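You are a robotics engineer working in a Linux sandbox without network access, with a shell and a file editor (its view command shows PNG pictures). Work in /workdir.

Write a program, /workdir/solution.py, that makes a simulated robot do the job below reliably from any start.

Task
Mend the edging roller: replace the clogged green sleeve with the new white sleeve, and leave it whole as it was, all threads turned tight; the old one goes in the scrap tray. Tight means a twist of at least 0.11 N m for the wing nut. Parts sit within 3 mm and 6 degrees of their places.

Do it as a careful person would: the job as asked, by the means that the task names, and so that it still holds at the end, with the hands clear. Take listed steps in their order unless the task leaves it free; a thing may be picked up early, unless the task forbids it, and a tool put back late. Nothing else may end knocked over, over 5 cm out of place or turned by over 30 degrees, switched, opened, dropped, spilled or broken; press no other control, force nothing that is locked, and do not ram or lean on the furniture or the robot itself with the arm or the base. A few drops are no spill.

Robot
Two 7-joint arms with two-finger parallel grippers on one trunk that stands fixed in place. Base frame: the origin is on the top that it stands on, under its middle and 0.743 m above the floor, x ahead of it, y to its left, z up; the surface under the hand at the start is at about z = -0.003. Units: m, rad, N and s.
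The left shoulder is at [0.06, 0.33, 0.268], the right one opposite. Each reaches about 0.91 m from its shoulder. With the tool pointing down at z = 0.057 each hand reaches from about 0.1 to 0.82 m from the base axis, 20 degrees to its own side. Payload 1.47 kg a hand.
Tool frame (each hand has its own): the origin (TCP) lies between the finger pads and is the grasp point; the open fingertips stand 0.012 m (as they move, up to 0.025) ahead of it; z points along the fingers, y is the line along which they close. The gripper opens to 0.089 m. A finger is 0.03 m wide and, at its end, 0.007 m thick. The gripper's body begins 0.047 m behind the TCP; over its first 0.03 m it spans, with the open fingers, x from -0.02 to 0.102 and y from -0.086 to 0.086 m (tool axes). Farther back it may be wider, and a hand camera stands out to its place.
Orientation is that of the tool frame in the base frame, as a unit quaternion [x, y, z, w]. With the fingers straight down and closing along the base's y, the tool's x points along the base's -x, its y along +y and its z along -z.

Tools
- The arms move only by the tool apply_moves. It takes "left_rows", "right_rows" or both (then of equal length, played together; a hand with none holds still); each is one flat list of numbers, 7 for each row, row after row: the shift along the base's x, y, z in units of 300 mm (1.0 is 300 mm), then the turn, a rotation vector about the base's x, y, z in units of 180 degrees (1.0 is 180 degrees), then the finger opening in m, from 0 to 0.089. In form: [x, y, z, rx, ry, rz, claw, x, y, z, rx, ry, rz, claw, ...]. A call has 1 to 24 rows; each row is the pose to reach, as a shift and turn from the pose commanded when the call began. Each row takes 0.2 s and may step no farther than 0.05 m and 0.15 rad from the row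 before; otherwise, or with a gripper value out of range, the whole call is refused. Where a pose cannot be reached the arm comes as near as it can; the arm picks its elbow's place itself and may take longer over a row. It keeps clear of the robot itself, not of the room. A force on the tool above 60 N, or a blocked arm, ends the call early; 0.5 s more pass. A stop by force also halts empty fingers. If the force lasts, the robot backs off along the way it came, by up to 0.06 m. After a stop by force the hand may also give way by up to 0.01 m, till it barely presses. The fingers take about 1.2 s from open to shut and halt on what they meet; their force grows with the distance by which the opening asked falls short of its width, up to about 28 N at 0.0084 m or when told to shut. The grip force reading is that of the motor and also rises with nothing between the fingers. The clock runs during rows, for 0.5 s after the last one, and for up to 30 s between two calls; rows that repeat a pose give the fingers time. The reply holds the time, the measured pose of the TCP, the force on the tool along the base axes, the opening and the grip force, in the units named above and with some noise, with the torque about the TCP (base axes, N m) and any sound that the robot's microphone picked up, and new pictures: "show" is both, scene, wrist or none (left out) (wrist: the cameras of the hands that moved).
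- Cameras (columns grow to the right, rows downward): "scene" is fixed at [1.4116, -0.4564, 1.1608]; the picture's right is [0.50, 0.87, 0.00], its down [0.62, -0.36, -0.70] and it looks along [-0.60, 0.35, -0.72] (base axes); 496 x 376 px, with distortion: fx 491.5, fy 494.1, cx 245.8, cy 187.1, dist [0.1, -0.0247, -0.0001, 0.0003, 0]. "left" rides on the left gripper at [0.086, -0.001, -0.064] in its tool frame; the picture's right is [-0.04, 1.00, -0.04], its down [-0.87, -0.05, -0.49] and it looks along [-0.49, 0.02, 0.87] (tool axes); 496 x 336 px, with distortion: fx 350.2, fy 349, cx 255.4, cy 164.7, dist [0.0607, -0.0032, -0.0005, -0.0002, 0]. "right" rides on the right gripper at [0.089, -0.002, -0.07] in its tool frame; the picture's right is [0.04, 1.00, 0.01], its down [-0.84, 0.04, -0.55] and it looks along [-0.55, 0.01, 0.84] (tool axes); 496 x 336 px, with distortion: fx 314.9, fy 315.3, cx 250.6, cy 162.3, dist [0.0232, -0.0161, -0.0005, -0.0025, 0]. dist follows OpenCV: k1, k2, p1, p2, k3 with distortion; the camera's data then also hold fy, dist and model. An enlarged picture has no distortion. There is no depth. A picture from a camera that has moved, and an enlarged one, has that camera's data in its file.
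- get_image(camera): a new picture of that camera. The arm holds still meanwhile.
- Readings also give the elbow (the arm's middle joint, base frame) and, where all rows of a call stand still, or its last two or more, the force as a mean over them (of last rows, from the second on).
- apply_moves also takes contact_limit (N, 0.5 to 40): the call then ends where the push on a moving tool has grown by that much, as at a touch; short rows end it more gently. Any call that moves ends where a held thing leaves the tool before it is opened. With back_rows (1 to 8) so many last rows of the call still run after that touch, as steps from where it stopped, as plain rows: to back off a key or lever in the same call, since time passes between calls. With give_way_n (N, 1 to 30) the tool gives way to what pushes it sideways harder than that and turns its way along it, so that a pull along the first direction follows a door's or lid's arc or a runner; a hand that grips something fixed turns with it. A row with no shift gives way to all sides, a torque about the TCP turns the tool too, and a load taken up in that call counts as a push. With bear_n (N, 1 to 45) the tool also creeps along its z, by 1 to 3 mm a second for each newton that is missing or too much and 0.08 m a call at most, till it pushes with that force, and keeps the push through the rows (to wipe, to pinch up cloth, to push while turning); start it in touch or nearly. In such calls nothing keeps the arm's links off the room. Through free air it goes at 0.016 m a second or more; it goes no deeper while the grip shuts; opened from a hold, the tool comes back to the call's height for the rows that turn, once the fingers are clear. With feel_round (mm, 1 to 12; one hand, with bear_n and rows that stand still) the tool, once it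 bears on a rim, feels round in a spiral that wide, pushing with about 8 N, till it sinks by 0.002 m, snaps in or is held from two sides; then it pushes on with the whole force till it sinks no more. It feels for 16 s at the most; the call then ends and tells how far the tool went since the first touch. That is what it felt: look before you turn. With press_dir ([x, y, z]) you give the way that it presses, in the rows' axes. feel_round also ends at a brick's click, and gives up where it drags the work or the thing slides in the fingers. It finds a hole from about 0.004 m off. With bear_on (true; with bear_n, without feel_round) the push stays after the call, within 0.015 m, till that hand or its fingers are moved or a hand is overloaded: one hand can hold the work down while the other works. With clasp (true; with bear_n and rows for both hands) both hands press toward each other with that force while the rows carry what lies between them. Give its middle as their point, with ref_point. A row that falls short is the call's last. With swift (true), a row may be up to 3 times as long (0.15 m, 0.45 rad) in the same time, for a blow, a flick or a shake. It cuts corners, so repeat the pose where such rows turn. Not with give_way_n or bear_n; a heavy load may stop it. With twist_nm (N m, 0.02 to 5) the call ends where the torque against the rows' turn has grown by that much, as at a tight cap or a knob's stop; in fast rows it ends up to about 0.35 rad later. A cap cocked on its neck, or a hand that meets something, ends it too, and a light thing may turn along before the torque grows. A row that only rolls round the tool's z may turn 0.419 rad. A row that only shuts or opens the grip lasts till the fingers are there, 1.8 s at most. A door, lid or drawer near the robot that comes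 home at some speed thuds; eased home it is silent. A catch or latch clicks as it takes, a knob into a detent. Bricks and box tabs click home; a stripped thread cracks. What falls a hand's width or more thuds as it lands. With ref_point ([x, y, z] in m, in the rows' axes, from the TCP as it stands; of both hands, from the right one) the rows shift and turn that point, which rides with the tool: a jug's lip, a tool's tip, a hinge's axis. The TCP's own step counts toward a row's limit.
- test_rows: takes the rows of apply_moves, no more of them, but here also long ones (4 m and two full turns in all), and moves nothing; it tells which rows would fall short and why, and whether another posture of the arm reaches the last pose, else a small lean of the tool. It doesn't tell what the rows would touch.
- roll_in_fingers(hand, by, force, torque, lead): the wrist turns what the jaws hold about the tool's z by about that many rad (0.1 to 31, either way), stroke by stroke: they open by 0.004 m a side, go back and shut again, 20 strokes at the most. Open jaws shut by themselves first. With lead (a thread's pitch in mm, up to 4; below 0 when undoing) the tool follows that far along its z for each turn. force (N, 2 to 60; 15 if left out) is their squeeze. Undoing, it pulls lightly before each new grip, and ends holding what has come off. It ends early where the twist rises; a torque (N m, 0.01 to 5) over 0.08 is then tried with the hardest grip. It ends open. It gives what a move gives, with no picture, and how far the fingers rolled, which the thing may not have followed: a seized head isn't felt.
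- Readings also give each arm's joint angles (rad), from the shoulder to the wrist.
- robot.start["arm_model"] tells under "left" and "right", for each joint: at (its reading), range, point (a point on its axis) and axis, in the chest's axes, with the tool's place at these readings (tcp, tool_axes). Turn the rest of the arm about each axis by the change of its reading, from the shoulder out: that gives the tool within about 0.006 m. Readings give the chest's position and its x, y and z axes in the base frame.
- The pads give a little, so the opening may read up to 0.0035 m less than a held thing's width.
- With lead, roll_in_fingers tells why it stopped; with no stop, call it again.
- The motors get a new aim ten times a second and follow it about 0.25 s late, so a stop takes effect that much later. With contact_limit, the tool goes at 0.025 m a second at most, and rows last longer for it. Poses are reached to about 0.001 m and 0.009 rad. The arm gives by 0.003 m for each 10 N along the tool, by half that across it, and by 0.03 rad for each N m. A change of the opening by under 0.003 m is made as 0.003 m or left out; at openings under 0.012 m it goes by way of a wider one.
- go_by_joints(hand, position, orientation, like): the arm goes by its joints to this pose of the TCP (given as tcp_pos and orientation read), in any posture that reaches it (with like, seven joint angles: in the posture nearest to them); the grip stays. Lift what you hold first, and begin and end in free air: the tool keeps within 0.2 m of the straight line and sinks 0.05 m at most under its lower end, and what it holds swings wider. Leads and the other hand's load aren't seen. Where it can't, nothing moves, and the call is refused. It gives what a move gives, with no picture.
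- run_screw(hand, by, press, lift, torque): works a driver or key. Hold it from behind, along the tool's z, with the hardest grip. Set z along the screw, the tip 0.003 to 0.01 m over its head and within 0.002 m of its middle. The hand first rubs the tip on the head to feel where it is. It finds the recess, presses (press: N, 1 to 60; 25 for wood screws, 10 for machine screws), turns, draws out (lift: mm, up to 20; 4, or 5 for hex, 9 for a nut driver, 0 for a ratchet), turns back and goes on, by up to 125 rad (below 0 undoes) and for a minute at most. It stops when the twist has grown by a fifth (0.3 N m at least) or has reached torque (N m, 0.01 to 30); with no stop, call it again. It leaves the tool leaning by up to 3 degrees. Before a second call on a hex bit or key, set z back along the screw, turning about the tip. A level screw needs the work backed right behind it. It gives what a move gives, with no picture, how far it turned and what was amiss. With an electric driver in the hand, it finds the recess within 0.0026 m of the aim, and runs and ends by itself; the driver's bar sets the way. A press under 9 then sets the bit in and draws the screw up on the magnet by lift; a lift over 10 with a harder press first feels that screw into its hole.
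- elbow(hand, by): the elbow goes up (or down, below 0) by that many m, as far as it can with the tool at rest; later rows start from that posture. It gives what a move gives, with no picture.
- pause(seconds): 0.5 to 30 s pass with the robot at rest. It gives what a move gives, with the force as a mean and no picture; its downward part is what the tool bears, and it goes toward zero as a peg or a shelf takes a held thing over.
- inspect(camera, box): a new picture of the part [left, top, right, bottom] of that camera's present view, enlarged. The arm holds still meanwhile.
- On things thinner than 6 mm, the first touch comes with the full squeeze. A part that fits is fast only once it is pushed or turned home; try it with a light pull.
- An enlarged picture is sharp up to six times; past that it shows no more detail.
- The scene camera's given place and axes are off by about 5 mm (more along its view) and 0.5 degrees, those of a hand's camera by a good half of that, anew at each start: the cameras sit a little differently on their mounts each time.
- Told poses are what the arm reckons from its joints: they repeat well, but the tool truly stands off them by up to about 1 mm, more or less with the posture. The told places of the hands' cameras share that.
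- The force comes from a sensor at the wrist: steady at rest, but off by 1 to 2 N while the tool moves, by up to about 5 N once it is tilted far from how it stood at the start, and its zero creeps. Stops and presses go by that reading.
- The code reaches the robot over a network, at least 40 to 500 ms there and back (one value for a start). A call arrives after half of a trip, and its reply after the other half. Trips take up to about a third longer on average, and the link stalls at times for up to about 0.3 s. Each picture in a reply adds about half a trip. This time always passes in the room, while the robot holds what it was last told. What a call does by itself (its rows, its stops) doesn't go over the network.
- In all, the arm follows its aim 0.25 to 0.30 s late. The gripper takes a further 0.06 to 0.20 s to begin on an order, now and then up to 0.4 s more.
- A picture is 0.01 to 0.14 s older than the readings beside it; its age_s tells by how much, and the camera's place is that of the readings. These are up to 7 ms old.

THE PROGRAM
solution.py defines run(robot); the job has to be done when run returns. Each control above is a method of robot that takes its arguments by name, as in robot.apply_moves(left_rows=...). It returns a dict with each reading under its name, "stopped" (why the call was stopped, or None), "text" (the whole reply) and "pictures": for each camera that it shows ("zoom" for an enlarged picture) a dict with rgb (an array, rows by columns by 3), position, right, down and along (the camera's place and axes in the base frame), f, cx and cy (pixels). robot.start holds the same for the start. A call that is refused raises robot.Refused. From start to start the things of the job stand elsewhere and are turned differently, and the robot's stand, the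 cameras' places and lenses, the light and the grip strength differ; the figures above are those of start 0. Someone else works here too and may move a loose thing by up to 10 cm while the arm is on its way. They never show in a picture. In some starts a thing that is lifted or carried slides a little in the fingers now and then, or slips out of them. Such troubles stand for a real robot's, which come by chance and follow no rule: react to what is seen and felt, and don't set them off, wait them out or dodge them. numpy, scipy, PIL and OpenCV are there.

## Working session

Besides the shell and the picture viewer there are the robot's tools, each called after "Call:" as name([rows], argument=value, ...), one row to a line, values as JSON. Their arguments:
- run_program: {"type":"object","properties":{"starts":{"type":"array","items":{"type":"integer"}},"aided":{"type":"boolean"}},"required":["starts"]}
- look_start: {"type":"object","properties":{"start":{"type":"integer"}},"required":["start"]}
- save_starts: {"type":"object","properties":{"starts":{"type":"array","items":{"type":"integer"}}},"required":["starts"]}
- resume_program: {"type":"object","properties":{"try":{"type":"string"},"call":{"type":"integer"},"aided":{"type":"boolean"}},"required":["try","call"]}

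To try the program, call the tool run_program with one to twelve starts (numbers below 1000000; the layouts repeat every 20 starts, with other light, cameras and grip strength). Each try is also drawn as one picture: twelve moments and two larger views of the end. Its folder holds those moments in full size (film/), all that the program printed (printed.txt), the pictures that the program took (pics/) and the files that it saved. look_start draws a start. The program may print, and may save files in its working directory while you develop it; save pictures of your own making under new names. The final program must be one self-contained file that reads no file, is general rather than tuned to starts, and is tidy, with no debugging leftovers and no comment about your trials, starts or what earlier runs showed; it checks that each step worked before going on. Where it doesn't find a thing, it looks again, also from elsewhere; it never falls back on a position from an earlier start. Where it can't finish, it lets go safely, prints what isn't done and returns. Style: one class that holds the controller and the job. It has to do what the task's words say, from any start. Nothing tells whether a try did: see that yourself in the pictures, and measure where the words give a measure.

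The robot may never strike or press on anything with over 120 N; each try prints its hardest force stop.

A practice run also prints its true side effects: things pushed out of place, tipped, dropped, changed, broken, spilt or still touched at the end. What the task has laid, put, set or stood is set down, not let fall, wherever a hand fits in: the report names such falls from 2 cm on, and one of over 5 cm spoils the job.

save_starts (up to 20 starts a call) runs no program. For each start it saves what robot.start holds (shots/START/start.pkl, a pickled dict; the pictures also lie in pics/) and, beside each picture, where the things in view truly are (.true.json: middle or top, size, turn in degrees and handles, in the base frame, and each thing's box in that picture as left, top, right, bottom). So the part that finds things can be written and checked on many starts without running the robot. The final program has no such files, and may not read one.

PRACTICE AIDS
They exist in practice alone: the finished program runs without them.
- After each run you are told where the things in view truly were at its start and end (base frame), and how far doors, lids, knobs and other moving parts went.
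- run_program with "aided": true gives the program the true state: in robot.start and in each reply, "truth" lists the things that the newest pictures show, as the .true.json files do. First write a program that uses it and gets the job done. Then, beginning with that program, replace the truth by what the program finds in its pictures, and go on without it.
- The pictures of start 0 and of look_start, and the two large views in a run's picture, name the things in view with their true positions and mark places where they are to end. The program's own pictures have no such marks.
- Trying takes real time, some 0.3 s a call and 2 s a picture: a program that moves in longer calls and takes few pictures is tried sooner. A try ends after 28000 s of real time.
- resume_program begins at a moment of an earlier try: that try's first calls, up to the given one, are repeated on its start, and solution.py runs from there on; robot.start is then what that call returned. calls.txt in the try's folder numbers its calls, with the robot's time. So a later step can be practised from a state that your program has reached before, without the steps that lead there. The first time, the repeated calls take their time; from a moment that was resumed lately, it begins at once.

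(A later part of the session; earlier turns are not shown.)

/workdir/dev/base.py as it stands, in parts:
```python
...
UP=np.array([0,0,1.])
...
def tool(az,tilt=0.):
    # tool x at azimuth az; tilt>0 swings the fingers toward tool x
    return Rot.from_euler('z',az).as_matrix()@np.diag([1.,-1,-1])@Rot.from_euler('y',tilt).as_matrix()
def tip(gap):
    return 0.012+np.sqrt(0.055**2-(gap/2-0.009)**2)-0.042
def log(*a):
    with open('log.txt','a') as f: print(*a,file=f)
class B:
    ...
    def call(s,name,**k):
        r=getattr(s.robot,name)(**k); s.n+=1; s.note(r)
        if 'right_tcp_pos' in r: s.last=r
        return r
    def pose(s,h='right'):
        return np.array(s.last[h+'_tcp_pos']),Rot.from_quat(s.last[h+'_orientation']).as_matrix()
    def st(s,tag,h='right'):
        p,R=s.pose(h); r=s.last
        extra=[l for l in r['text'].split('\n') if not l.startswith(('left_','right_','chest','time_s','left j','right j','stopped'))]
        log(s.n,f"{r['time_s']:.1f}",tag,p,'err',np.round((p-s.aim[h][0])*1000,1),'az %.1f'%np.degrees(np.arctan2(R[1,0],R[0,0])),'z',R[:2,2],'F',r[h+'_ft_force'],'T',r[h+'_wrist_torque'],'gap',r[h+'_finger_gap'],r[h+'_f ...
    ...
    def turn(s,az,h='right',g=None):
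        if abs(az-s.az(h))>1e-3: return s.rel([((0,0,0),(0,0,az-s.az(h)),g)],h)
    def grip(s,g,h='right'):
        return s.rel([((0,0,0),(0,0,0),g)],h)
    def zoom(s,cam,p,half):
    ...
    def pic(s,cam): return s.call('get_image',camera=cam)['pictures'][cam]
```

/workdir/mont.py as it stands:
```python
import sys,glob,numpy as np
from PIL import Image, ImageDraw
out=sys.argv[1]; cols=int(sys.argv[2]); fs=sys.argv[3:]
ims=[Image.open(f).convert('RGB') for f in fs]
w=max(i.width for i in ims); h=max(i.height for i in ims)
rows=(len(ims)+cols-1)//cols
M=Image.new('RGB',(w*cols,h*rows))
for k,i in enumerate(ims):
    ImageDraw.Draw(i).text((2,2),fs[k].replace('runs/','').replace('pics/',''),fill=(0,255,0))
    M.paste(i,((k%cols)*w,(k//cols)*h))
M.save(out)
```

View /workdir/tmp/m.png

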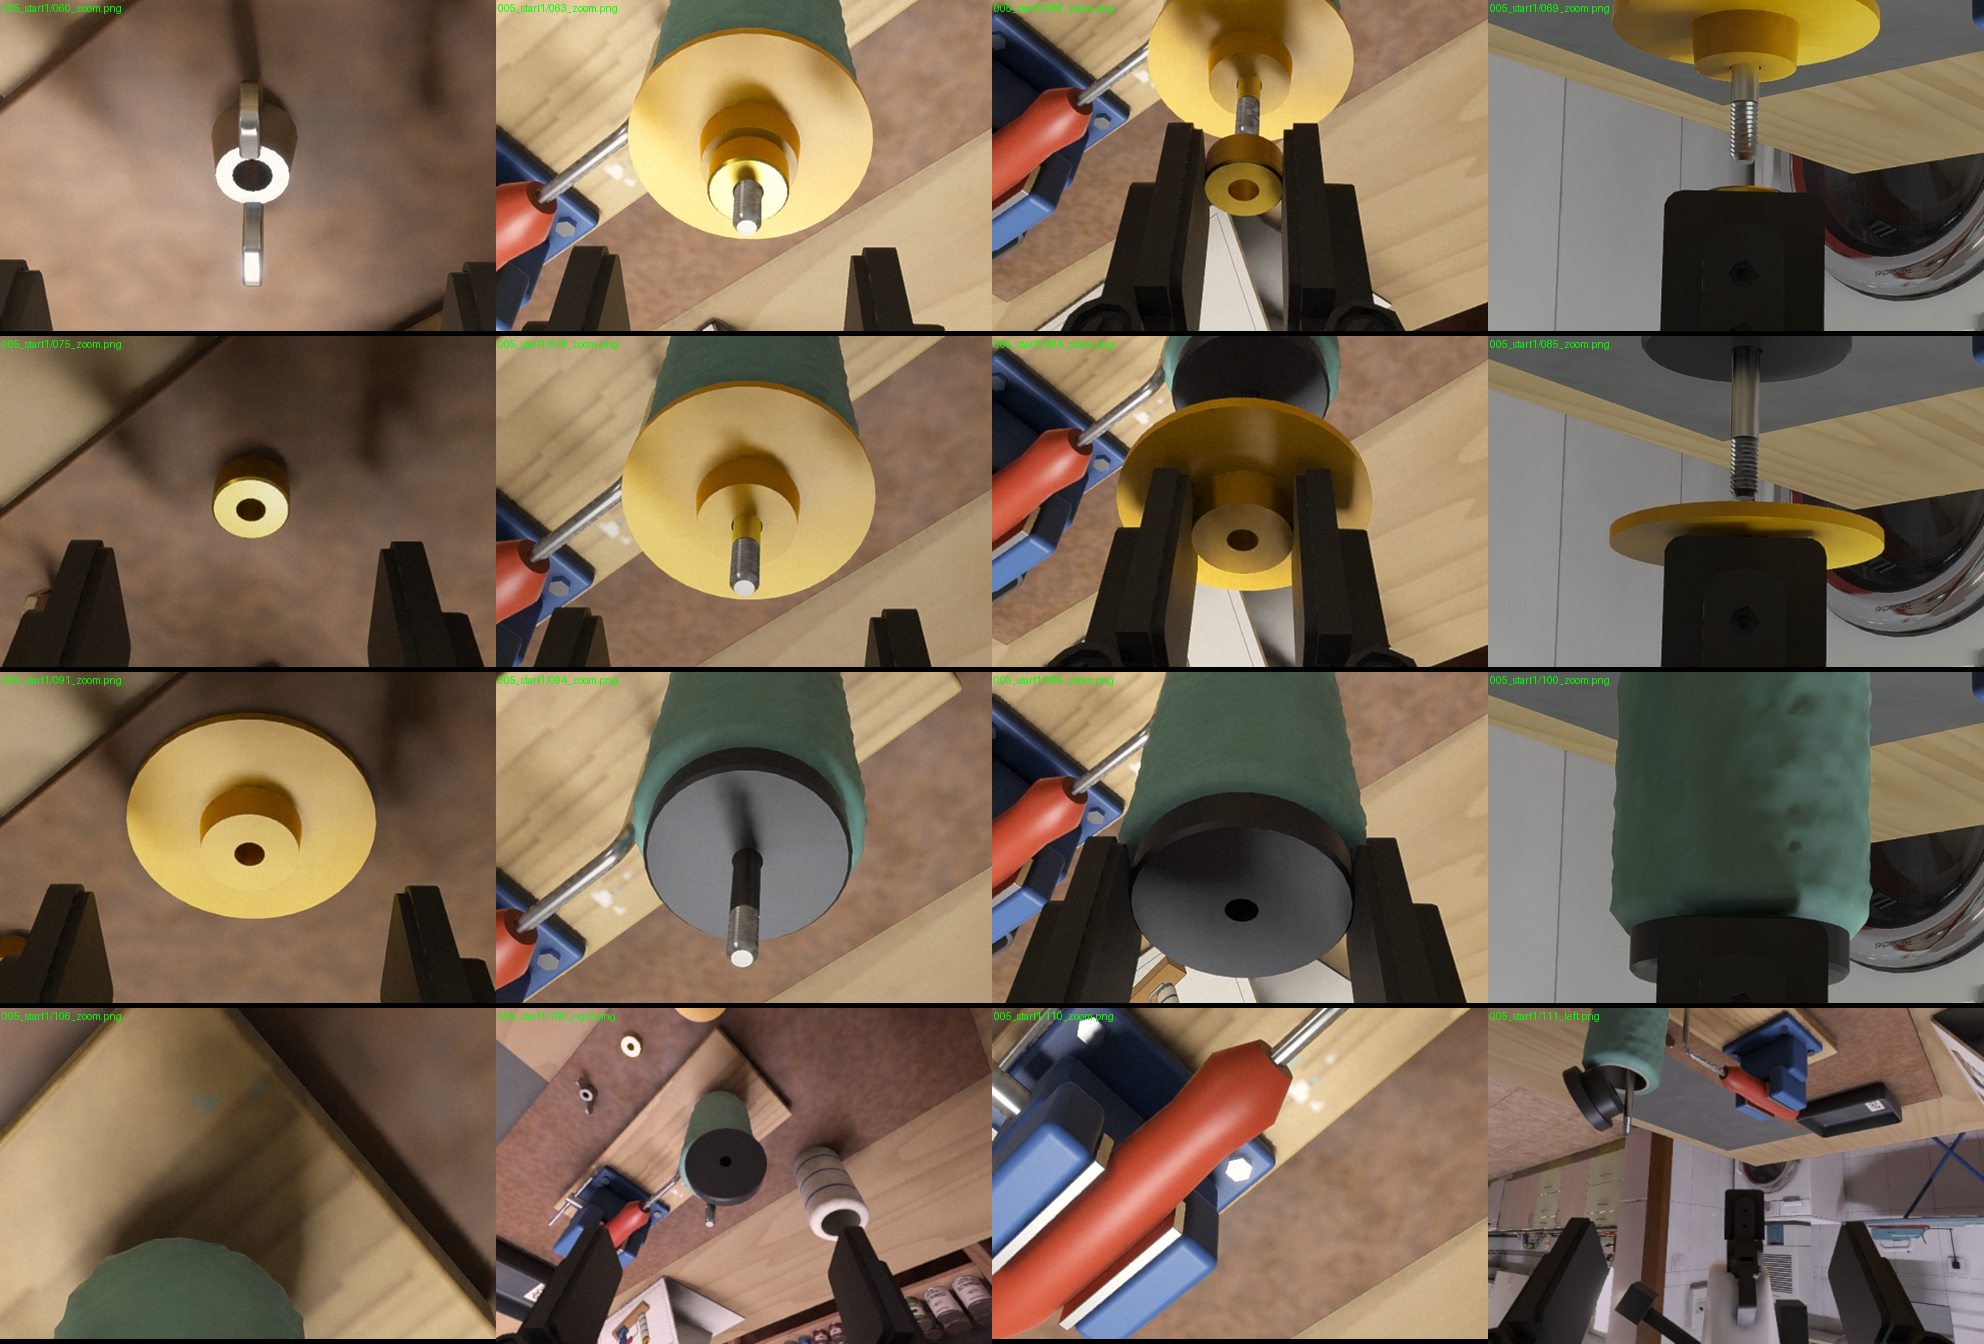

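```bash
cd /workdir
python3 - <<'EOF'
import json,numpy as np
np.set_printoptions(precision=4,suppress=True)
def hit(f,u,v,n,p0):
    c=json.load(open(f)); d=np.array(c['along'])+np.array(c['right'])*(u-c['cx'])/c['f']+np.array(c['down'])*(v-c['cy'])/c.get('fy',c['f'])
    o=np.array(c['position']); return o+d*((p0-o)@n)/(d@n)
A=np.array([.5265,-.0123,0]); y=np.radians(-5); U=np.array([np.cos(y),np.sin(y),0]); V=np.cross([0,0,1],U)
f='runs/002_start1/pics/002_zoom.json'
for u,v in[(360,120),(362,35),(440,0),(350,240),(222,120)]:
    p=hit(f,u,v,V,A); print((p-A)@U,p[2])
import pickle
for s in range(20):
    T={}
    for c in('scene','left','right'):
        for t in json.load(open(f'shots/{s}/pics/000_{c}.true.json'))['things']: T[t['name']]=t
    g=T['yellow edge guard']; A=np.array(g['centre']); y=np.radians(g['yaw']); U=np.array([np.cos(y),np.sin(y),0]); V=np.cross([0,0,1],U)
    rel=lambda p:np.array([(np.array(p)-A)@U,(np.array(p)-A)@V])
    print(s,'L',T['new white sleeve']['size'][2],'white',rel(T['new white sleeve']['centre']),'tray',rel(T['roller scrap']['top']),T['roller scrap']['size'],'board',rel(T['repair board']['centre']) if 'repair board' in T else None,[ (k,T[k]['size']) for k in T if k=='scrap tray'])
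EOF
cat > dev/e4.py <<'EOF'
L,Rh='left','right'
def run(robot):
    b=B(robot); t0=time.time()
    try: job(b)
    except AssertionError as e:
        print('FAILED',e); log('FAILED',e); b.call('pause',seconds=2); b.pic('scene'); b.pic(L); b.pic(Rh); log(b.T)
    log(time.time()-t0)
def job(b):
    T=b.T; Z=(0,0,0)
    def tr(n): t=T[n]; log('   ',n,t['centre'],t['yaw'],t['tilt'])
    s=T['clogged green sleeve']['size'][2]/0.1; zb=T['new white sleeve']['foot_top_z'][0]
    s=(T['brass spacer']['foot_top_z'][1]-zb)/0.168
    def axle(n='yellow edge guard'):
        A=np.array(T[n]['centre']); A[2]=0; return A
    A=axle(); yaw=np.radians(T['yellow edge guard']['yaw']); U=np.array([np.cos(yaw),np.sin(yaw),0]); V=np.cross(UP,U)
    H=lambda h: zb+h*s
    tipz=H(0.180); safe=tipz+0.065
    def ok(r): assert not r['stopped'],r['stopped']
    def go(p,R=None,g=None,h=L,**k): ok(b.go(p,R,g,h,**k))
    def up(z,h=L,g=None,**k): p=b.aim[h][0]; go([p[0],p[1],z],None,g,h,**k)
    c=b.cam[Rh]; a=c['along']; own=np.arctan2(-a[0],a[2])
    Ro=tool(np.radians(-100),-(np.pi/2-np.radians(10)-own)); po=A+UP*tipz-Ro@a*0.36-Ro@c['position']
    b.rel([((0,-0.1,0),Z,None)],Rh); b.rel([(Z,(0,0,np.radians(10)),None)],Rh)
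    go(po,Ro,h=Rh); b.st('obs',Rh); log(b.last['right_joint angles'])
    b.pic(Rh)
    b.rel([(Z,(0,0,np.radians(60)),None)],L)
    go(A+UP*(tipz+0.06),tool(np.radians(-120)))
    for az in(-120,-30,60):
        b.turn(np.radians(az),L); b.zoom(L,A+UP*H(0.16),0.06)
    A=axle(); nut=T['wing nut']; top=nut['foot_top_z'][1]
    ny=np.radians(nut['yaw']); ny=(ny+np.radians(214))%np.pi-np.radians(214)
    b.turn(ny,L,0.02); go(A+UP*(top+0.0175),tool(ny),step=0.01); b.st('down',L)
    for k in range(30):
        b.rel([(Z,Z,0.),((0,0,0.0006),(0,0,np.pi-1e-5),0.),((0,0,0.0026),(0,0,np.pi-1e-5),0.)],L); log('undo',k,b.last['left_ft_force'],b.last['left_wrist_torque'],b.last['stopped'] or '')
        if abs(b.last['left_ft_force'][2])<1.2:
            b.rel([((0,0,0.002),Z,None)],L)
            if abs(b.last['left_ft_force'][2])<1.2: break
            b.rel([((0,0,-0.002),Z,None)],L)
        b.rel([((0,0,-0.002),Z,0.),((0,0,-0.002),Z,0.047),((0,0,-0.002),(0,0,-np.pi+1e-5),None)],L)
    b.st('off',L)
    waz=np.radians(-170); R=tool(waz)
    spots={'wing nut':(-0.03,-0.105),'brass spacer':(-0.08,-0.105),'yellow edge guard':(-0.14,-0.10),'black end plug':(-0.21,-0.10)}
    def inhand(name):
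        b.zoom(L,b.aim[L][0]-UP*0.025,0.055); b.zoom(Rh,b.aim[L][0]-UP*0.035,0.05); tr(name); b.st('inhand',L)
    def park(name,below,gap):
        P=A+U*spots[name][0]+V*spots[name][1]; z=b.aim[L][0][2]
        go(P+UP*z,R); go(P+UP*(zb+below+0.012),R)
        b.rel([((0,0,-0.018),Z,None)],L,step=0.002,contact_limit=2.5); b.st('set '+name,L); log('expected',zb+below)
        b.rel([((0,0,0.0005),Z,None),((0,0,0.0005),Z,min(gap+0.03,0.089)),((0,0,0.045),Z,None)],L)
        b.zoom(L,P+UP*(zb+0.01),0.055); tr(name); up(safe)
    up(tipz+0.05); b.turn(waz,L); inhand('wing nut'); park('wing nut',0.038,0.02)
    parts=[('brass spacer',0.018,0.1612,0.159),('yellow edge guard',0.0226,0.1525,0.147),('black end plug',0.046,0.1402,0.124)]
    for name,dia,tips,foot in parts:
        gap=dia*s; z=H(tips)+tip(gap)
        go(A+UP*(tipz+0.05),R,gap+0.02); b.zoom(L,A+UP*H(tips),0.06); tr(name); A=axle(name)
        if name=='black end plug':
            haz=yaw+np.radians(-145); Rg=tool(haz,-np.radians(62)); d=np.array([np.cos(haz),np.sin(haz),0]); pg=A+UP*H(0.108)+d*0.006
            b.turn(haz+np.pi,L)
            go(pg+d*0.08+UP*0.04,Rg,0.085,Rh); b.st('prehold',Rh); log(b.last['right_joint angles']); b.pic('scene')
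            go(pg,Rg,0.075,Rh,step=0.005,contact_limit=6); b.grip(0.,Rh); b.st('hold',Rh)
        go(A+UP*z,step=0.005,contact_limit=5)
        b.grip(0.,L); b.st('grip',L)
        if name=='black end plug':
            b.zoom('scene',A+UP*0.15,0.2)
            for i in range(8): b.rel([((0,0,0.002),Z,None)],L); log(b.last['left_ft_force'],b.last['right_ft_force'])
        up(z+tipz-H(foot)+0.010,step=0.005,contact_limit=15)
        if name=='black end plug':
            tr('clogged green sleeve'); b.grip(0.075,Rh); go(pg+d*0.08+UP*0.04,Rg,0.085,Rh,step=0.02); go(po,Ro,0.089,h=Rh); b.turn(waz,L)
        inhand(name); park(name,z-H(foot),gap)
    b.pic(L); go(A+UP*(tipz+0.05),R,0.089); b.zoom(L,A+UP*H(0.14),0.06); tr('clogged green sleeve')
    W=np.array(T['new white sleeve']['centre']); W[2]=0
    go([0.33,0.25,0.35],R)
    # scrap
    haz=yaw+np.radians(30); Rg=tool(haz,np.radians(45)); d=np.array([np.cos(haz),np.sin(haz),0]); pg=A+UP*H(0.125)-d*0.004
    go(po+UP*0.05,tool(np.radians(-100)),h=Rh); log(b.last['right_joint angles'])
    q7=b.last['right_joint angles'][6]
    b.rel([(Z,(0,0,haz-np.radians(260 if q7<0 else -100)),None)],Rh)
    go(pg-d*0.06+UP*0.05,Rg,0.085,Rh); b.st('prescrap',Rh)
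    go(pg-d*0.06,Rg,0.08,Rh); go(pg,Rg,0.075,Rh,step=0.005,contact_limit=6); b.grip(0.,Rh); b.st('grip',Rh); b.zoom('scene',A+UP*0.15,0.2)
    up(pg[2]+0.142*s+0.02,Rh,step=0.007,contact_limit=10); b.st('lift',Rh); b.pic(Rh); tr('clogged green sleeve')
    t=T['roller scrap']; P=np.array(t['top'])-U*0.008-V*0.02; below=pg[2]-H(0.038)
    haz=np.arctan2(P[1]+0.33,P[0]-0.06)+0.1; Rg=tool(haz,np.radians(45))
    go(b.aim[Rh][0]+U*0.06-V*0.05,h=Rh); go(P+UP*(below+0.12),Rg,h=Rh); b.st('overtray',Rh); go(P+UP*(below+0.04),Rg,h=Rh)
    b.rel([((0,0,-0.05),Z,None)],Rh,step=0.004,contact_limit=4); b.st('set',Rh); log('expected',P[2]+below,b.last['right_joint angles']); b.zoom('scene',P+UP*0.05,0.2)
    b.grip(0.085,Rh); go(b.aim[Rh][0]-Rg[:,2]*0.07+UP*0.03,h=Rh,step=0.02); tr('clogged green sleeve')
    go(po+UP*0.08+[0.05,0,0],tool(haz),0.089,h=Rh); b.rel([(Z,(0,0,np.radians(-100)-haz),None)],Rh); go(po,Ro,h=Rh); b.st('obs',Rh); log(b.last['right_joint angles'])
    # new sleeve
    go(A+UP*(tipz+0.05),R,0.089); b.pic(L); b.zoom(L,A+UP*H(0.11),0.08); b.zoom(Rh,A+UP*tipz,0.05); b.zoom(Rh,A+UP*H(0.05),0.05); tr('grey inner hub'); A=axle('grey inner hub')
    W=axle('new white sleeve'); saz=np.arctan2(*(W-A)[[1,0]]); saz=(saz+np.radians(214))%(2*np.pi)-np.radians(214)
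    go(W+UP*safe); b.turn(saz,L); b.pic(L); tr('new white sleeve'); W=axle('new white sleeve')
    go(W+UP*(H(0.1)+0.05)); b.zoom(L,W+UP*H(0.1),0.06); tr('new white sleeve'); W=axle('new white sleeve'); go(W+UP*(H(0.1)+0.03))
    z=H(0.1)-0.019+tip(0.054); go(W+UP*z,step=0.005,contact_limit=5); b.grip(0.,L); b.st('grip',L)
    up(z-zb+tipz+0.025); go(A+UP*(z-zb+tipz+0.025)); b.zoom(L,b.aim[L][0]-UP*0.02,0.06); b.zoom(Rh,A+UP*(tipz+0.06),0.12); tr('new white sleeve')
    b.go(A+UP*(z-zb+H(0.038)-0.005),h=L,step=0.008,contact_limit=5); b.st('set',L); log('expected',z-zb+H(0.038))
    b.grip(0.085,L); up(tipz+0.05); b.turn(waz,L); b.zoom(L,A+UP*H(0.14),0.06); tr('new white sleeve')
    for name,dia,tips,foot in parts[::-1]+[('wing nut',0.003,0.169+0.0135,0.169)]:
        gap=dia*s; below=H(tips)-H(foot)+tip(gap); P=axle(name)
        up(safe); go(P+UP*safe,R,gap+0.03); b.pic(L); tr(name); P=axle(name)
        go(P+UP*safe); go(P+UP*(zb+below+0.045)); b.zoom(L,P+UP*(zb+0.01),0.055); tr(name); P=axle(name); assert T[name]['tilt']<5,'tipped'
        go(P+UP*(zb+below+0.02)); go(P+UP*(zb+below),step=0.005,contact_limit=5); b.grip(0.,L); b.st('grip',L)
        up(tipz+below+0.015); go(A+UP*(tipz+below+0.015)); inhand(name); go(A+UP*(tipz+below+0.005))
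        r=b.go(A+UP*(H(foot)+below-0.004),h=L,step=0.003,contact_limit=4); b.st('mount',L); log('expected',H(foot)+below)
        if b.pose(L)[0][2]>tipz+below-0.003:
            r=b.rel([(Z,Z,None,3)],L,bear_n=8,feel_round=4); b.aim[L]=(b.pose(L)[0],b.aim[L][1]); b.st('felt',L)
            r=b.go(np.r_[b.aim[L][0][:2],H(foot)+below-0.004],h=L,step=0.003,contact_limit=4); b.st('mount',L)
        if name=='wing nut': break
        b.grip(gap+0.015,L)
        if name=='black end plug':
            up(b.aim[L][0][2]+0.015); b.grip(0.018,L); b.zoom(Rh,A+UP*H(0.15),0.05)
            b.rel([((0,0,-0.03),Z,None)],L,step=0.003,contact_limit=4); b.st('touch',L); log('expected',H(0.147)+0.025)
            for f in(10,20,30,44):
                b.rel([(Z,Z,None,5)],L,bear_n=f); b.st('bear',L)
            b.aim[L]=(b.pose(L)[0],b.aim[L][1])
        up(tipz+0.05); b.st('up',L); b.zoom(L,A+UP*H(tips),0.06); tr(name); A=axle(name)
    for k in range(20):
        r=b.rel([((0,0,-0.0006),(0,0,-(np.radians(40) if k==0 else np.pi-1e-5)),0.)],L,twist_nm=0.15); b.st('screw',L)
        if r['stopped']: break
        if k==0: b.zoom(Rh,A+UP*tipz,0.04); tr('wing nut')
        b.rel([(Z,Z,0.047),(Z,(0,0,np.pi-1e-5),None),(Z,(0,0,np.pi-1e-5),0.)],L)
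    b.grip(0.03,L); up(safe+0.03); b.zoom(Rh,A+UP*tipz,0.04); tr('wing nut'); b.pic(Rh)
EOF
cat dev/base.py dev/e4.py > solution.py
```

```text
0.042143006450780555 0.05933170293067702
0.04352305773657833 0.0874099362183095
0.07368311332133327 0.08979260348780677
0.03740893959366832 0.019837667497122125
-0.008029006790231837 0.07625804569652883
0 L 0.107 white [-0.0399  0.1115] tray [ 0.3439 -0.001 ] [0.12, 0.137] board [ 0.0381 -0.0003] []
1 L 0.098 white [-0.15    0.1194] tray [ 0.3304 -0.0012] [0.123, 0.148] board [ 0.0311 -0.0003] []
2 L 0.099 white [-0.0975  0.125 ] tray [0.3265 0.0026] [0.121, 0.149] board [0.0342 0.001 ] []
3 L 0.094 white [-0.1331  0.02  ] tray [ 0.3213 -0.0018] [0.114, 0.141] board [ 0.029  -0.0005] []
4 L 0.093 white [-0.0679  0.1232] tray [0.3171 0.0005] [0.114, 0.135] board [ 0.028  -0.0005] []
5 L 0.095 white [-0.1599  0.0346] tray [ 0.3302 -0.0005] [0.115, 0.156] board [0.026  0.0001] []
6 L 0.101 white [-0.1373  0.0362] tray [0.3381 0.0028] [0.12, 0.134] board [0.033  0.0012] []
7 L 0.095 white [-0.1425  0.1263] tray [ 0.3317 -0.0021] [0.107, 0.155] board [ 0.027  -0.0009] []
8 L 0.105 white [-0.0686  0.0985] tray [0.3343 0.0013] [0.115, 0.136] board None []
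9 L 0.103 white [-0.0756  0.12  ] tray [0.3347 0.0023] [0.106, 0.156] board None []
10 L 0.102 white [-0.1035  0.0562] tray [ 0.3341 -0.0021] [0.108, 0.138] board [ 0.0351 -0.0001] []
11 L 0.102 white [-0.087   0.0931] tray [0.3382 0.0022] [0.106, 0.151] board [0.0332 0.0001] []
12 L 0.093 white [-0.0254  0.1085] tray [ 0.3254 -0.001 ] [0.119, 0.139] board [0.0261 0.0006] []
13 L 0.105 white [-0.0763  0.103 ] tray [0.3334 0.0019] [0.107, 0.15] board None []
14 L 0.094 white [-0.0448  0.0961] tray [0.3266 0.0028] [0.117, 0.142] board [ 0.0281 -0.    ] []
15 L 0.096 white [-0.135  0.042] tray [0.335 0.003] [0.118, 0.138] board [0.026 0.   ] []
16 L 0.092 white [-0.0603  0.1113] tray [ 0.3234 -0.0009] [0.119, 0.146] board [ 0.026  -0.0004] []
17 L 0.102 white [-0.0127  0.1018] tray [0.3275 0.0009] [0.118, 0.151] board None []
18 L 0.094 white [-0.075   0.1137] tray [ 0.3261 -0.0023] [0.115, 0.137] board [ 0.027  -0.0005] []
19 L 0.104 white [-0.1633  0.1016] tray [0.338  0.0017] [0.119, 0.148] board None []
```

Call:
run_program(starts=[1], aided=true)

```text
start 1: the program ran to its end; ended at 159 s after 83 calls; force stops 0; side effects: roller hub is still touched; roller old is still touched; picture: runs/006_start1/film.png
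truly, at the start (base frame, m): new white sleeve middle [0.388, 0.12, 0.05], turned 138.0 degrees; grey inner hub middle [0.527, -0.012, 0.043], turned -5.0 degrees; black end plug middle [0.527, -0.012, 0.134], turned -5.0 degrees; yellow edge guard middle [0.527, -0.012, 0.152], turned -5.0 degrees; brass spacer middle [0.527, -0.012, 0.162], turned -5.0 degrees; wing nut middle [0.527, -0.012, 0.177], turned -5.0 degrees; clogged green sleeve middle [0.527, -0.012, 0.088], turned -5.0 degrees; roller scrap top [0.856, -0.042, 0.005], turned -5.0 degrees; repair board middle [0.558, -0.015, -0.002], turned -5.0 degrees
truly, at the end (base frame, m): new white sleeve middle [0.388, 0.12, 0.05], turned 138.0 degrees; grey inner hub middle [0.534, 0.004, 0.043], turned -19.0 degrees; black end plug middle [0.534, 0.004, 0.134], turned 28.0 degrees; yellow edge guard middle [0.379, -0.101, 0.007], turned -5.0 degrees; brass spacer middle [0.438, -0.11, 0.005], turned -5.0 degrees; wing nut middle [0.488, -0.115, 0.011], turned 10.0 degrees; clogged green sleeve middle [0.534, 0.004, 0.087], turned -19.0 degrees; repair board middle [0.558, -0.015, -0.002], turned -5.0 degrees; clamped roller frame middle [0.63, -0.012, 0.09], turned -9.0 degrees; scrap tray middle [0.856, -0.042, 0.017], turned -5.0 degrees
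FAILED stopped in row 14 (left hand): the force on the tool changed by as much as was asked; the commanded pose now lies on the row's line, as far along as the tool got
```

```bash
cd /workdir; d=$(ls -d runs/006*); cut -c1-200 $d/log.txt
```

```text
3 4.8 obs [ 0.4502 -0.2474  0.2946] err [-32.3   1.6  37.4] az -121.9 z [0.1866 0.5193] F [-0.7, 0.0, 0.0] T [0.01, -0.1, -0.07] gap 0.0888 0.0 q7 -3.065  ['right hand out of reach, approached as far 
[2.028, -2.021, -0.717, 2.292, -1.281, 1.911, -3.065]
13 15.7 down [ 0.5271 -0.012   0.2045] err [ 0.1  0.  -0. ] az 175.2 z [0. 0.] F [-0.1, -0.2, 0.1] T [0.02, 0.0, 0.0] gap 0.0205 0.0 q7 -2.597  
undo 0 [1.7, -1.4, -3.8] [-0.02, 0.06, 0.01] 
undo 1 [1.3, -1.4, -4.0] [0.0, 0.0, -0.01] 
undo 2 [1.3, -1.2, -4.2] [0.0, -0.01, 0.0] 
undo 3 [1.2, -1.3, -3.7] [-0.01, -0.04, 0.0] 
undo 4 [1.1, -1.0, -4.1] [-0.05, -0.05, -0.01] 
undo 5 [1.1, -1.3, -3.8] [0.0, -0.01, -0.01] 
undo 6 [1.3, -0.8, -3.5] [-0.04, 0.0, 0.0] 
undo 7 [-0.9, -1.9, -3.4] [-0.02, -0.05, 0.01] 
undo 8 [-0.1, -1.3, -3.3] [-0.04, 0.01, -0.03] 
undo 9 [-1.2, -1.9, -3.9] [-0.04, -0.03, 0.01] 
undo 10 [-0.2, 0.1, 0.0] [-0.03, -0.03, 0.01] 
35 89.7 off [ 0.5268 -0.012   0.215 ] err [-0.2  0.  -0.1] az -5.0 z [-0.0019  0.0021] F [-0.1, 0.3, 0.1] T [-0.06, -0.01, 0.0] gap 0.0032 25.7 q7 0.429  
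    wing nut [0.526, -0.012, 0.2] 10.0 0
39 92.8 inhand [ 0.5273 -0.0115  0.2278] err [0.3 0.5 0. ] az -170.0 z [ 0.0022 -0.0018] F [-0.1, 0.1, 0.0] T [-0.01, -0.01, 0.0] gap 0.0032 25.5 q7 -2.354  
42 98.3 set wing nut [ 0.4886 -0.1141  0.0388] err [ 0.6 -0.1  0. ] az -169.8 z [ 0.0022 -0.0018] F [-0.3, -0.2, 0.5] T [0.0, -0.07, 0.01] gap 0.0032 25.5 q7 -2.164 stopped in row 8 (left hand): the f
expected 0.039
    wing nut [0.488, -0.115, 0.011] 10.0 0
    brass spacer [0.527, -0.012, 0.162] -5.0 0
49 107.5 grip [ 0.5268 -0.0121  0.1838] err [-0.2 -0.1 -0.5] az -169.9 z [ 0.0002 -0.002 ] F [-0.2, 0.1, 0.5] T [-0.02, -0.02, 0.01] gap 0.0177 28.1 q7 -2.342  
    brass spacer [0.527, -0.012, 0.193] -5.0 0
52 109.6 inhand [ 0.5269 -0.0117  0.2153] err [-0.1  0.3  0.4] az -169.9 z [ 0.0002 -0.002 ] F [0.2, 0.3, -0.6] T [-0.06, 0.03, 0.0] gap 0.0177 28.0 q7 -2.34  
55 116.3 set brass spacer [ 0.4391 -0.1102  0.0273] err [ 0.9 -0.6  0. ] az -169.9 z [0. 0.] F [0.2, -0.2, 0.5] T [0.02, 0.03, 0.0] gap 0.0177 27.9 q7 -2.082 stopped in row 9 (left hand): the force on
expected 0.02816047947538003
    brass spacer [0.438, -0.11, 0.005] -5.0 0
    yellow edge guard [0.527, -0.012, 0.152] -5.0 0
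62 126.7 grip [ 0.5268 -0.0126  0.1748] err [-0.2 -0.6 -0.9] az -169.9 z [0. 0.] F [-0.2, 1.0, 0.2] T [-0.01, 0.0, 0.01] gap 0.0223 27.7 q7 -2.334  
    yellow edge guard [0.527, -0.013, 0.195] -5.0 0
65 129.2 inhand [ 0.5266 -0.0122  0.218 ] err [-0.4 -0.2 -0.1] az -169.9 z [ 0.0002 -0.002 ] F [-0.2, -0.3, 0.1] T [0.04, -0.03, 0.0] gap 0.0223 27.4 q7 -2.334  
68 135.1 set yellow edge guard [ 0.3787 -0.1006  0.0299] err [-0.1 -1.2  0. ] az -169.9 z [ 0.0002 -0.002 ] F [0.2, 0.2, 0.4] T [-0.05, 0.01, 0.0] gap 0.0223 27.9 q7 -1.983 stopped in row 9 (left hand
expected 0.031361748385408644
    yellow edge guard [0.378, -0.101, 0.007] -5.0 0
    black end plug [0.527, -0.013, 0.134] -5.0 0
75 146.2 prehold [ 0.4207 -0.0549  0.1852] err [-31.8   1.1  38.1] az -178.7 z [0.7122 0.3036] F [-1.2, -0.5, -0.1] T [0.04, -0.13, 0.0] gap 0.0849 0.1 q7 -1.503  
[2.129, -1.534, -1.318, 2.765, -2.19, 1.445, -1.503]
78 152.4 hold [ 0.4874 -0.0144  0.1454] err [-34.4   1.6  38.3] az -178.3 z [0.7128 0.3061] F [-5.1, -1.9, 1.3] T [0.03, -0.15, -0.02] gap 0.0 21.8 q7 -1.511  
FAILED stopped in row 14 (left hand): the force on the tool changed by as much as was asked; the commanded pose now lies on the row's line, as far along as the tool got
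{'new white sleeve': {'name': 'new white sleeve', 'centre': [0.388, 0.12, 0.05], 'size': [0.053, 0.052, 0.098], 'yaw': 138.0, 'tilt': 0, 'foot_top_z': [0.001, 0.099]}, 'grey inner hub': {'name': 'grey
305.0077497959137
```

```bash
cd /workdir; grep -o "right hand out of reach.*" runs/006_start1/log.txt | head -1; python3 - <<'EOF'
s=open('dev/e4.py').read()
s=s.replace("b.rel([(Z,(0,0,np.radians(10)),None)],Rh)","b.rel([(Z,(0,0,np.radians(-145)),None)],Rh); b.rel([(Z,(0,0,np.radians(-145)),None)],Rh)")
s=s.replace("np.radians(-100)","np.radians(-110)").replace("260 if q7<0 else -100","-110").replace("a*0.36","a*0.32")
s=s.replace("def ok(r): assert not r['stopped'],r['stopped']","def ok(r): assert not r['stopped'],r['stopped']; assert 'out of reach' not in r['text'],r['text']")
open('dev/e4.py','w').write(s)
EOF
cat dev/base.py dev/e4.py > solution.py
```

```text
right hand out of reach, approached as far as the arm can: row 9 (row 9: joint 2, 7 at its end (1 is at the shoulder); short by 0.016 m and 0.122 rad)']
```

Call:
run_program(starts=[1,2], aided=true)

```text
start 1: the program ran to its end; ended at 312 s after 188 calls; force stops 0; side effects: roller guard is still touched; picture: runs/007_start1/film.png
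truly, at the start (base frame, m): new white sleeve middle [0.388, 0.12, 0.05], turned 138.0 degrees; grey inner hub middle [0.527, -0.012, 0.043], turned -5.0 degrees; black end plug middle [0.527, -0.012, 0.134], turned -5.0 degrees; yellow edge guard middle [0.527, -0.012, 0.152], turned -5.0 degrees; brass spacer middle [0.527, -0.012, 0.162], turned -5.0 degrees; wing nut middle [0.527, -0.012, 0.177], turned -5.0 degrees; clogged green sleeve middle [0.527, -0.012, 0.088], turned -5.0 degrees; roller scrap top [0.856, -0.042, 0.005], turned -5.0 degrees; repair board middle [0.558, -0.015, -0.002], turned -5.0 degrees
truly, at the end (base frame, m): new white sleeve middle [0.528, -0.013, 0.088], turned 138.0 degrees; grey inner hub middle [0.527, -0.013, 0.043], turned -5.0 degrees; black end plug middle [0.527, -0.013, 0.134], turned 154.0 degrees; yellow edge guard middle [0.422, 0.001, 0.007], turned -9.0 degrees; brass spacer middle [0.438, -0.111, 0.005], turned -5.0 degrees; wing nut middle [0.488, -0.115, 0.011], turned 10.0 degrees; clogged green sleeve middle [0.851, -0.06, 0.054], turned -5.0 degrees; roller scrap top [0.856, -0.042, 0.005], turned -5.0 degrees; repair board middle [0.558, -0.016, -0.002], turned -5.0 degrees; clamped roller frame middle [0.625, -0.022, 0.09], turned -5.0 degrees
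FAILED stopped in row 2 (left hand): the force on the tool changed by as much as was asked; the commanded pose now lies on the row's line, as far along as the tool got

start 2: the program ran to its end; ended at 167 s after 84 calls; force stops 0; side effects: none; picture: runs/007_start2/film.png
truly, at the start (base frame, m): new white sleeve middle [0.273, 0.141, 0.055], turned 131.0 degrees; black end plug middle [0.381, 0.025, 0.14], turned 5.0 degrees; yellow edge guard middle [0.381, 0.025, 0.157], turned 5.0 degrees; brass spacer middle [0.381, 0.025, 0.168], turned 5.0 degrees; wing nut middle [0.381, 0.025, 0.183], turned 5.0 degrees; clogged green sleeve middle [0.381, 0.025, 0.093], turned 5.0 degrees; roller scrap top [0.706, 0.056, 0.01], turned 5.0 degrees; clamped roller frame middle [0.48, 0.035, 0.095], turned 5.0 degrees; repair board middle [0.415, 0.029, 0.003], turned 5.0 degrees
truly, at the end (base frame, m): new white sleeve middle [0.273, 0.141, 0.055], turned 131.0 degrees; grey inner hub middle [0.381, 0.025, 0.048], turned 5.0 degrees; black end plug middle [0.381, 0.025, 0.14], turned 5.0 degrees; yellow edge guard middle [0.251, -0.087, 0.012], turned 6.0 degrees; brass spacer middle [0.31, -0.087, 0.01], turned 7.0 degrees; wing nut middle [0.361, -0.082, 0.016], turned 10.0 degrees; clogged green sleeve middle [0.381, 0.025, 0.093], turned 5.0 degrees; roller scrap top [0.706, 0.056, 0.01], turned 5.0 degrees; repair board middle [0.415, 0.028, 0.003], turned 5.0 degrees; clamped roller frame middle [0.48, 0.035, 0.095], turned 5.0 degrees; scrap tray middle [0.706, 0.056, 0.021], turned 5.0 degrees
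FAILED time_s: 164.3
left_tcp_pos: [0.3812, 0.0254, 0.2341]
left_orientation: [0.94, 0.342, -0.002, 0.0]
left_ft_force: [0.0, -0.1, 0.0]
left_wrist_torque: [0.01, 0.0, 0.0]
left_finger_gap: 0.0652
left_finger_force: 0.1
left_joint angles: [0.307, -0.099, 0.436, 2.122, 0.051, 1.11, 1.415]
left_elbow: [0.0709, 0.303, 0.564]
right_tcp_pos: [0.3225, -0.1126, 0.2229]
right_orientation: [-0.434, 0.775, 0.219, 0.404]
right_ft_force: [0.3, -0.7, 1.1]
right_wrist_torque: [-0.04, 0.12, 0.11]
right_finger_gap: 0.0848
right_finger_force: 0.1
right_joint angles: [0.986, -1.025, -0.946, 3.161, -0.908, 0.059, 3.079]
right_elbow: [-0.034, -0.5489, 0.4471]
right hand out of reach, approached as far as the arm can: row 3 (row 3: joint 4, 7 at its end (1 is at the shoulder); short by 0.037 m and 0.122 rad)
right joints allow a turn about the tool's z of: [0.0, -6.283]
chest position: [0.0002, -0.0, 0.268]
chest axes: [[1.0, 0.0001, 0.0], [-0.0001, 1.0, 0.0], [0.0, 0.0, 1.0]]
```

```bash
cd /workdir; cat > short.sh <<'EOF'
#!/bin/bash
sed -E 's/ T \[[^]]*\]//; s/ z \[[^]]*\]//; s/stopped in row ([0-9]+)[^[]*/STOP\1 /; s/ +/ /g' | cut -c1-${1:-190}
EOF
chmod +x short.sh; d=$(ls -d runs/007*); sed -n '/prehold/,$p' $d/log.txt | ./short.sh
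```

```text
sed: read error on runs/007_start1: Is a directory
```

```bash
cd /workdir; d=runs/007_start1; sed -n '/prehold/,$p' $d/log.txt | ./short.sh 170; python3 mont.py tmp/m.png 5 $(ls $d/pics/*.png | tail -n 30); python3 -c "
from PIL import Image
i=Image.open('tmp/m.png'); i.resize((1984,int(i.height*1984/i.width))).save('tmp/m.png')"
```

```text
76 146.9 prehold [ 0.4531 -0.0546 0.1474] err [0.6 0.4 0.3] az -149.9 F [-1.6, -0.4, 0.3] gap 0.0849 0.0 q7 0.529 
[-0.764, -0.415, 1.487, 2.571, 3.056, 0.445, 0.529]
79 153.3 hold [ 0.5221 -0.0147 0.1065] err [ 0.3 0.3 -0.6] az -150.1 F [-1.7, -0.4, 0.0] gap 0.0529 27.4 q7 0.792 
81 158.7 grip [ 0.5272 -0.0117 0.1623] err [0.2 0.3 0.3] az 29.9 F [0.3, -0.3, 0.0] gap 0.0432 28.2 q7 1.009 
[0.4, -0.4, -2.0] [-1.6, 0.0, 0.8]
[0.2, -0.2, -2.1] [-1.5, -0.3, 0.7]
[0.1, -0.3, -1.4] [-1.5, -0.2, 0.8]
[0.4, -0.3, -1.1] [-1.7, 0.0, 0.1]
[0.2, -0.5, -0.5] [-1.6, -0.2, -0.3]
[0.0, -0.1, -1.1] [-1.5, -0.2, 0.1]
[-0.1, 0.0, -0.2] [-1.5, -0.4, -0.3]
[-0.3, 0.2, -0.3] [-1.5, -0.2, -0.2]
 clogged green sleeve [0.527, -0.013, 0.088] -5.0 0
 black end plug [0.527, -0.012, 0.199] 155.0 0
97 175.6 inhand [ 0.5269 -0.0119 0.2274] err [-0.1 0.1 0.4] az -169.6 F [0.0, 0.1, 0.0] gap 0.0432 27.3 q7 -2.32 
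100 181.6 set black end plug [ 0.3088 -0.0936 0.0403] err [-0.3 -0.3 0. ] az -170.0 F [0.1, -0.1, 0.2] gap 0.0432 27.4 q7 -1.857 STOP8 
expected 0.04020547306906472
 black end plug [0.308, -0.094, 0.012] 154.0 0
 clogged green sleeve [0.527, -0.013, 0.088] -5.0 0
[-0.696, -0.347, 0.871, 2.047, 0.274, 1.335, 1.997]
110 197.1 prescrap [ 0.4695 -0.0398 0.173 ] err [ 0.5 -0.8 -0.8] az 25.3 F [-0.5, -1.4, -0.3] gap 0.0849 0.1 q7 0.084 
113 203.1 grip [ 0.5232 -0.0135 0.1235] err [-0.2 0.2 -0.3] az 25.0 F [-1.0, -0.3, 0.0] gap 0.0524 27.4 q7 0.48 
115 210.3 lift [ 0.5234 -0.0134 0.2831] err [ 0. 0.3 -0.1] az 24.9 F [-0.8, 0.0, -0.8] gap 0.0524 27.0 q7 0.166 
 clogged green sleeve [0.527, -0.012, 0.247] -5.0 0
118 214.7 overtray [ 0.8465 -0.0614 0.2109] err [ 0.2 -0.2 0.5] az 24.8 F [-0.7, -0.2, -0.6] gap 0.0524 27.2 q7 0.182 
120 219.8 set [ 0.8467 -0.0609 0.09 ] err [0.4 0.3 0. ] az 24.9 F [-0.8, 0.0, 0.4] gap 0.0524 27.1 q7 0.26 STOP13 
expected 0.09044642857142857 [0.035, 1.162, 0.44, 1.079, -0.703, 0.216, 0.26]
 clogged green sleeve [0.85, -0.059, 0.054] -5.0 0
126 229.3 obs [ 0.4566 -0.2006 0.2506] err [0.3 0.4 0.3] az -110.2 F [-0.6, 0.0, 0.2] gap 0.0883 0.1 q7 1.262 
[-0.536, -0.421, 0.478, 2.499, 1.108, 1.1, 1.262]
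 grey inner hub [0.527, -0.012, 0.043] -5.0 0
 new white sleeve [0.388, 0.12, 0.05] 138.0 0
 new white sleeve [0.388, 0.12, 0.05] 138.0 0
139 246.1 grip [0.3879 0.1209 0.1018] err [-0.1 0.9 -0.4] az 136.4 F [0.0, -0.4, 0.3] gap 0.052 26.6 q7 2.875 
 new white sleeve [0.527, -0.013, 0.252] 138.0 0
144 257.6 set [ 0.5269 -0.0121 0.1393] err [-0.1 -0.1 0. ] az 136.3 F [-0.1, -0.2, 0.5] gap 0.052 26.5 q7 3.072 STOP22 
expected 0.1395068601264594
 new white sleeve [0.527, -0.012, 0.088] 138.0 0
 black end plug [0.308, -0.094, 0.012] 154.0 0
 black end plug [0.308, -0.094, 0.012] 154.0 0
157 273.6 grip [ 0.3078 -0.0941 0.0404] err [-0.2 -0.1 0.2] az -170.1 F [-0.3, 0.2, 0.1] gap 0.0432 27.0 q7 -1.478 
 black end plug [0.528, -0.012, 0.203] 154.0 0
161 277.0 inhand [ 0.5264 -0.012 0.2314] err [-0.6 -0. -0.6] az -170.2 F [-0.1, -0.1, -0.4] gap 0.0432 27.5 q7 -2.051 
163 279.7 mount [ 0.5265 -0.012 0.2143] err [-0.5 0. 0. ] az -170.1 F [-1.0, 0.7, -0.6] gap 0.0432 27.5 q7 -2.04 STOP5 
expected 0.161991187354779
164 285.6 felt [ 0.5257 -0.0116 0.1627] err [0. 0. 0.] az -170.1 F [-0.3, 0.2, 1.1] gap 0.0432 27.1 q7 -2.005 STOP3 ['the left tool went since the first touch: [-0.0014, 
165 286.8 mount [ 0.5258 -0.012 0.1627] err [ 0.1 -0.4 0. ] az -170.2 F [0.1, 0.5, 0.7] gap 0.0432 27.4 q7 -2.005 STOP2 
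170 292.4 touch [ 0.5262 -0.0123 0.1712] err [ 0.5 -0.7 0. ] az -170.2 F [-0.1, 0.4, 1.1] gap 0.0179 0.5 q7 -2.012 STOP5 
expected 0.17037499999999997
171 294.0 bear [ 0.526 -0.0128 0.171 ] err [ 0.3 -1.2 -0.2] az -170.2 F [-1.6, 1.6, 10.0] gap 0.0184 1.5 q7 -2.011 
172 295.6 bear [ 0.5261 -0.0131 0.1709] err [ 0.4 -1.5 -0.3] az -170.2 F [-4.9, 3.9, 20.0] gap 0.0189 2.6 q7 -2.009 
173 297.8 bear [ 0.5269 -0.0152 0.171 ] err [ 1.2 -3.6 -0.2] az -170.4 F [-4.4, 3.7, 27.0] gap 0.0189 2.1 q7 -2.012 
174 300.2 bear [ 0.5272 -0.0147 0.1707] err [ 1.5 -3.1 -0.5] az -170.1 F [-11.8, 12.4, 44.7] gap 0.0163 7.0 q7 -2.007 
175 301.7 up [ 0.526 -0.012 0.2005] err [ -1.2 2.7 -27.3] az -170.1 F [0.2, 0.1, 0.0] gap 0.0179 0.1 q7 -2.037 
 black end plug [0.527, -0.013, 0.134] 154.0 0
 yellow edge guard [0.379, -0.101, 0.007] -5.0 0
 yellow edge guard [0.402, -0.038, 0.007] -5.0 0
FAILED STOP2 
{'new white sleeve': {'name': 'new white sleeve', 'centre': [0.528, -0.013, 0.088], 'size': [0.053, 0.052, 0.098], 'yaw': 138.0, 'tilt': 0, 'foot_top_z': [0.038, 0.137]},
548.804260969162
```

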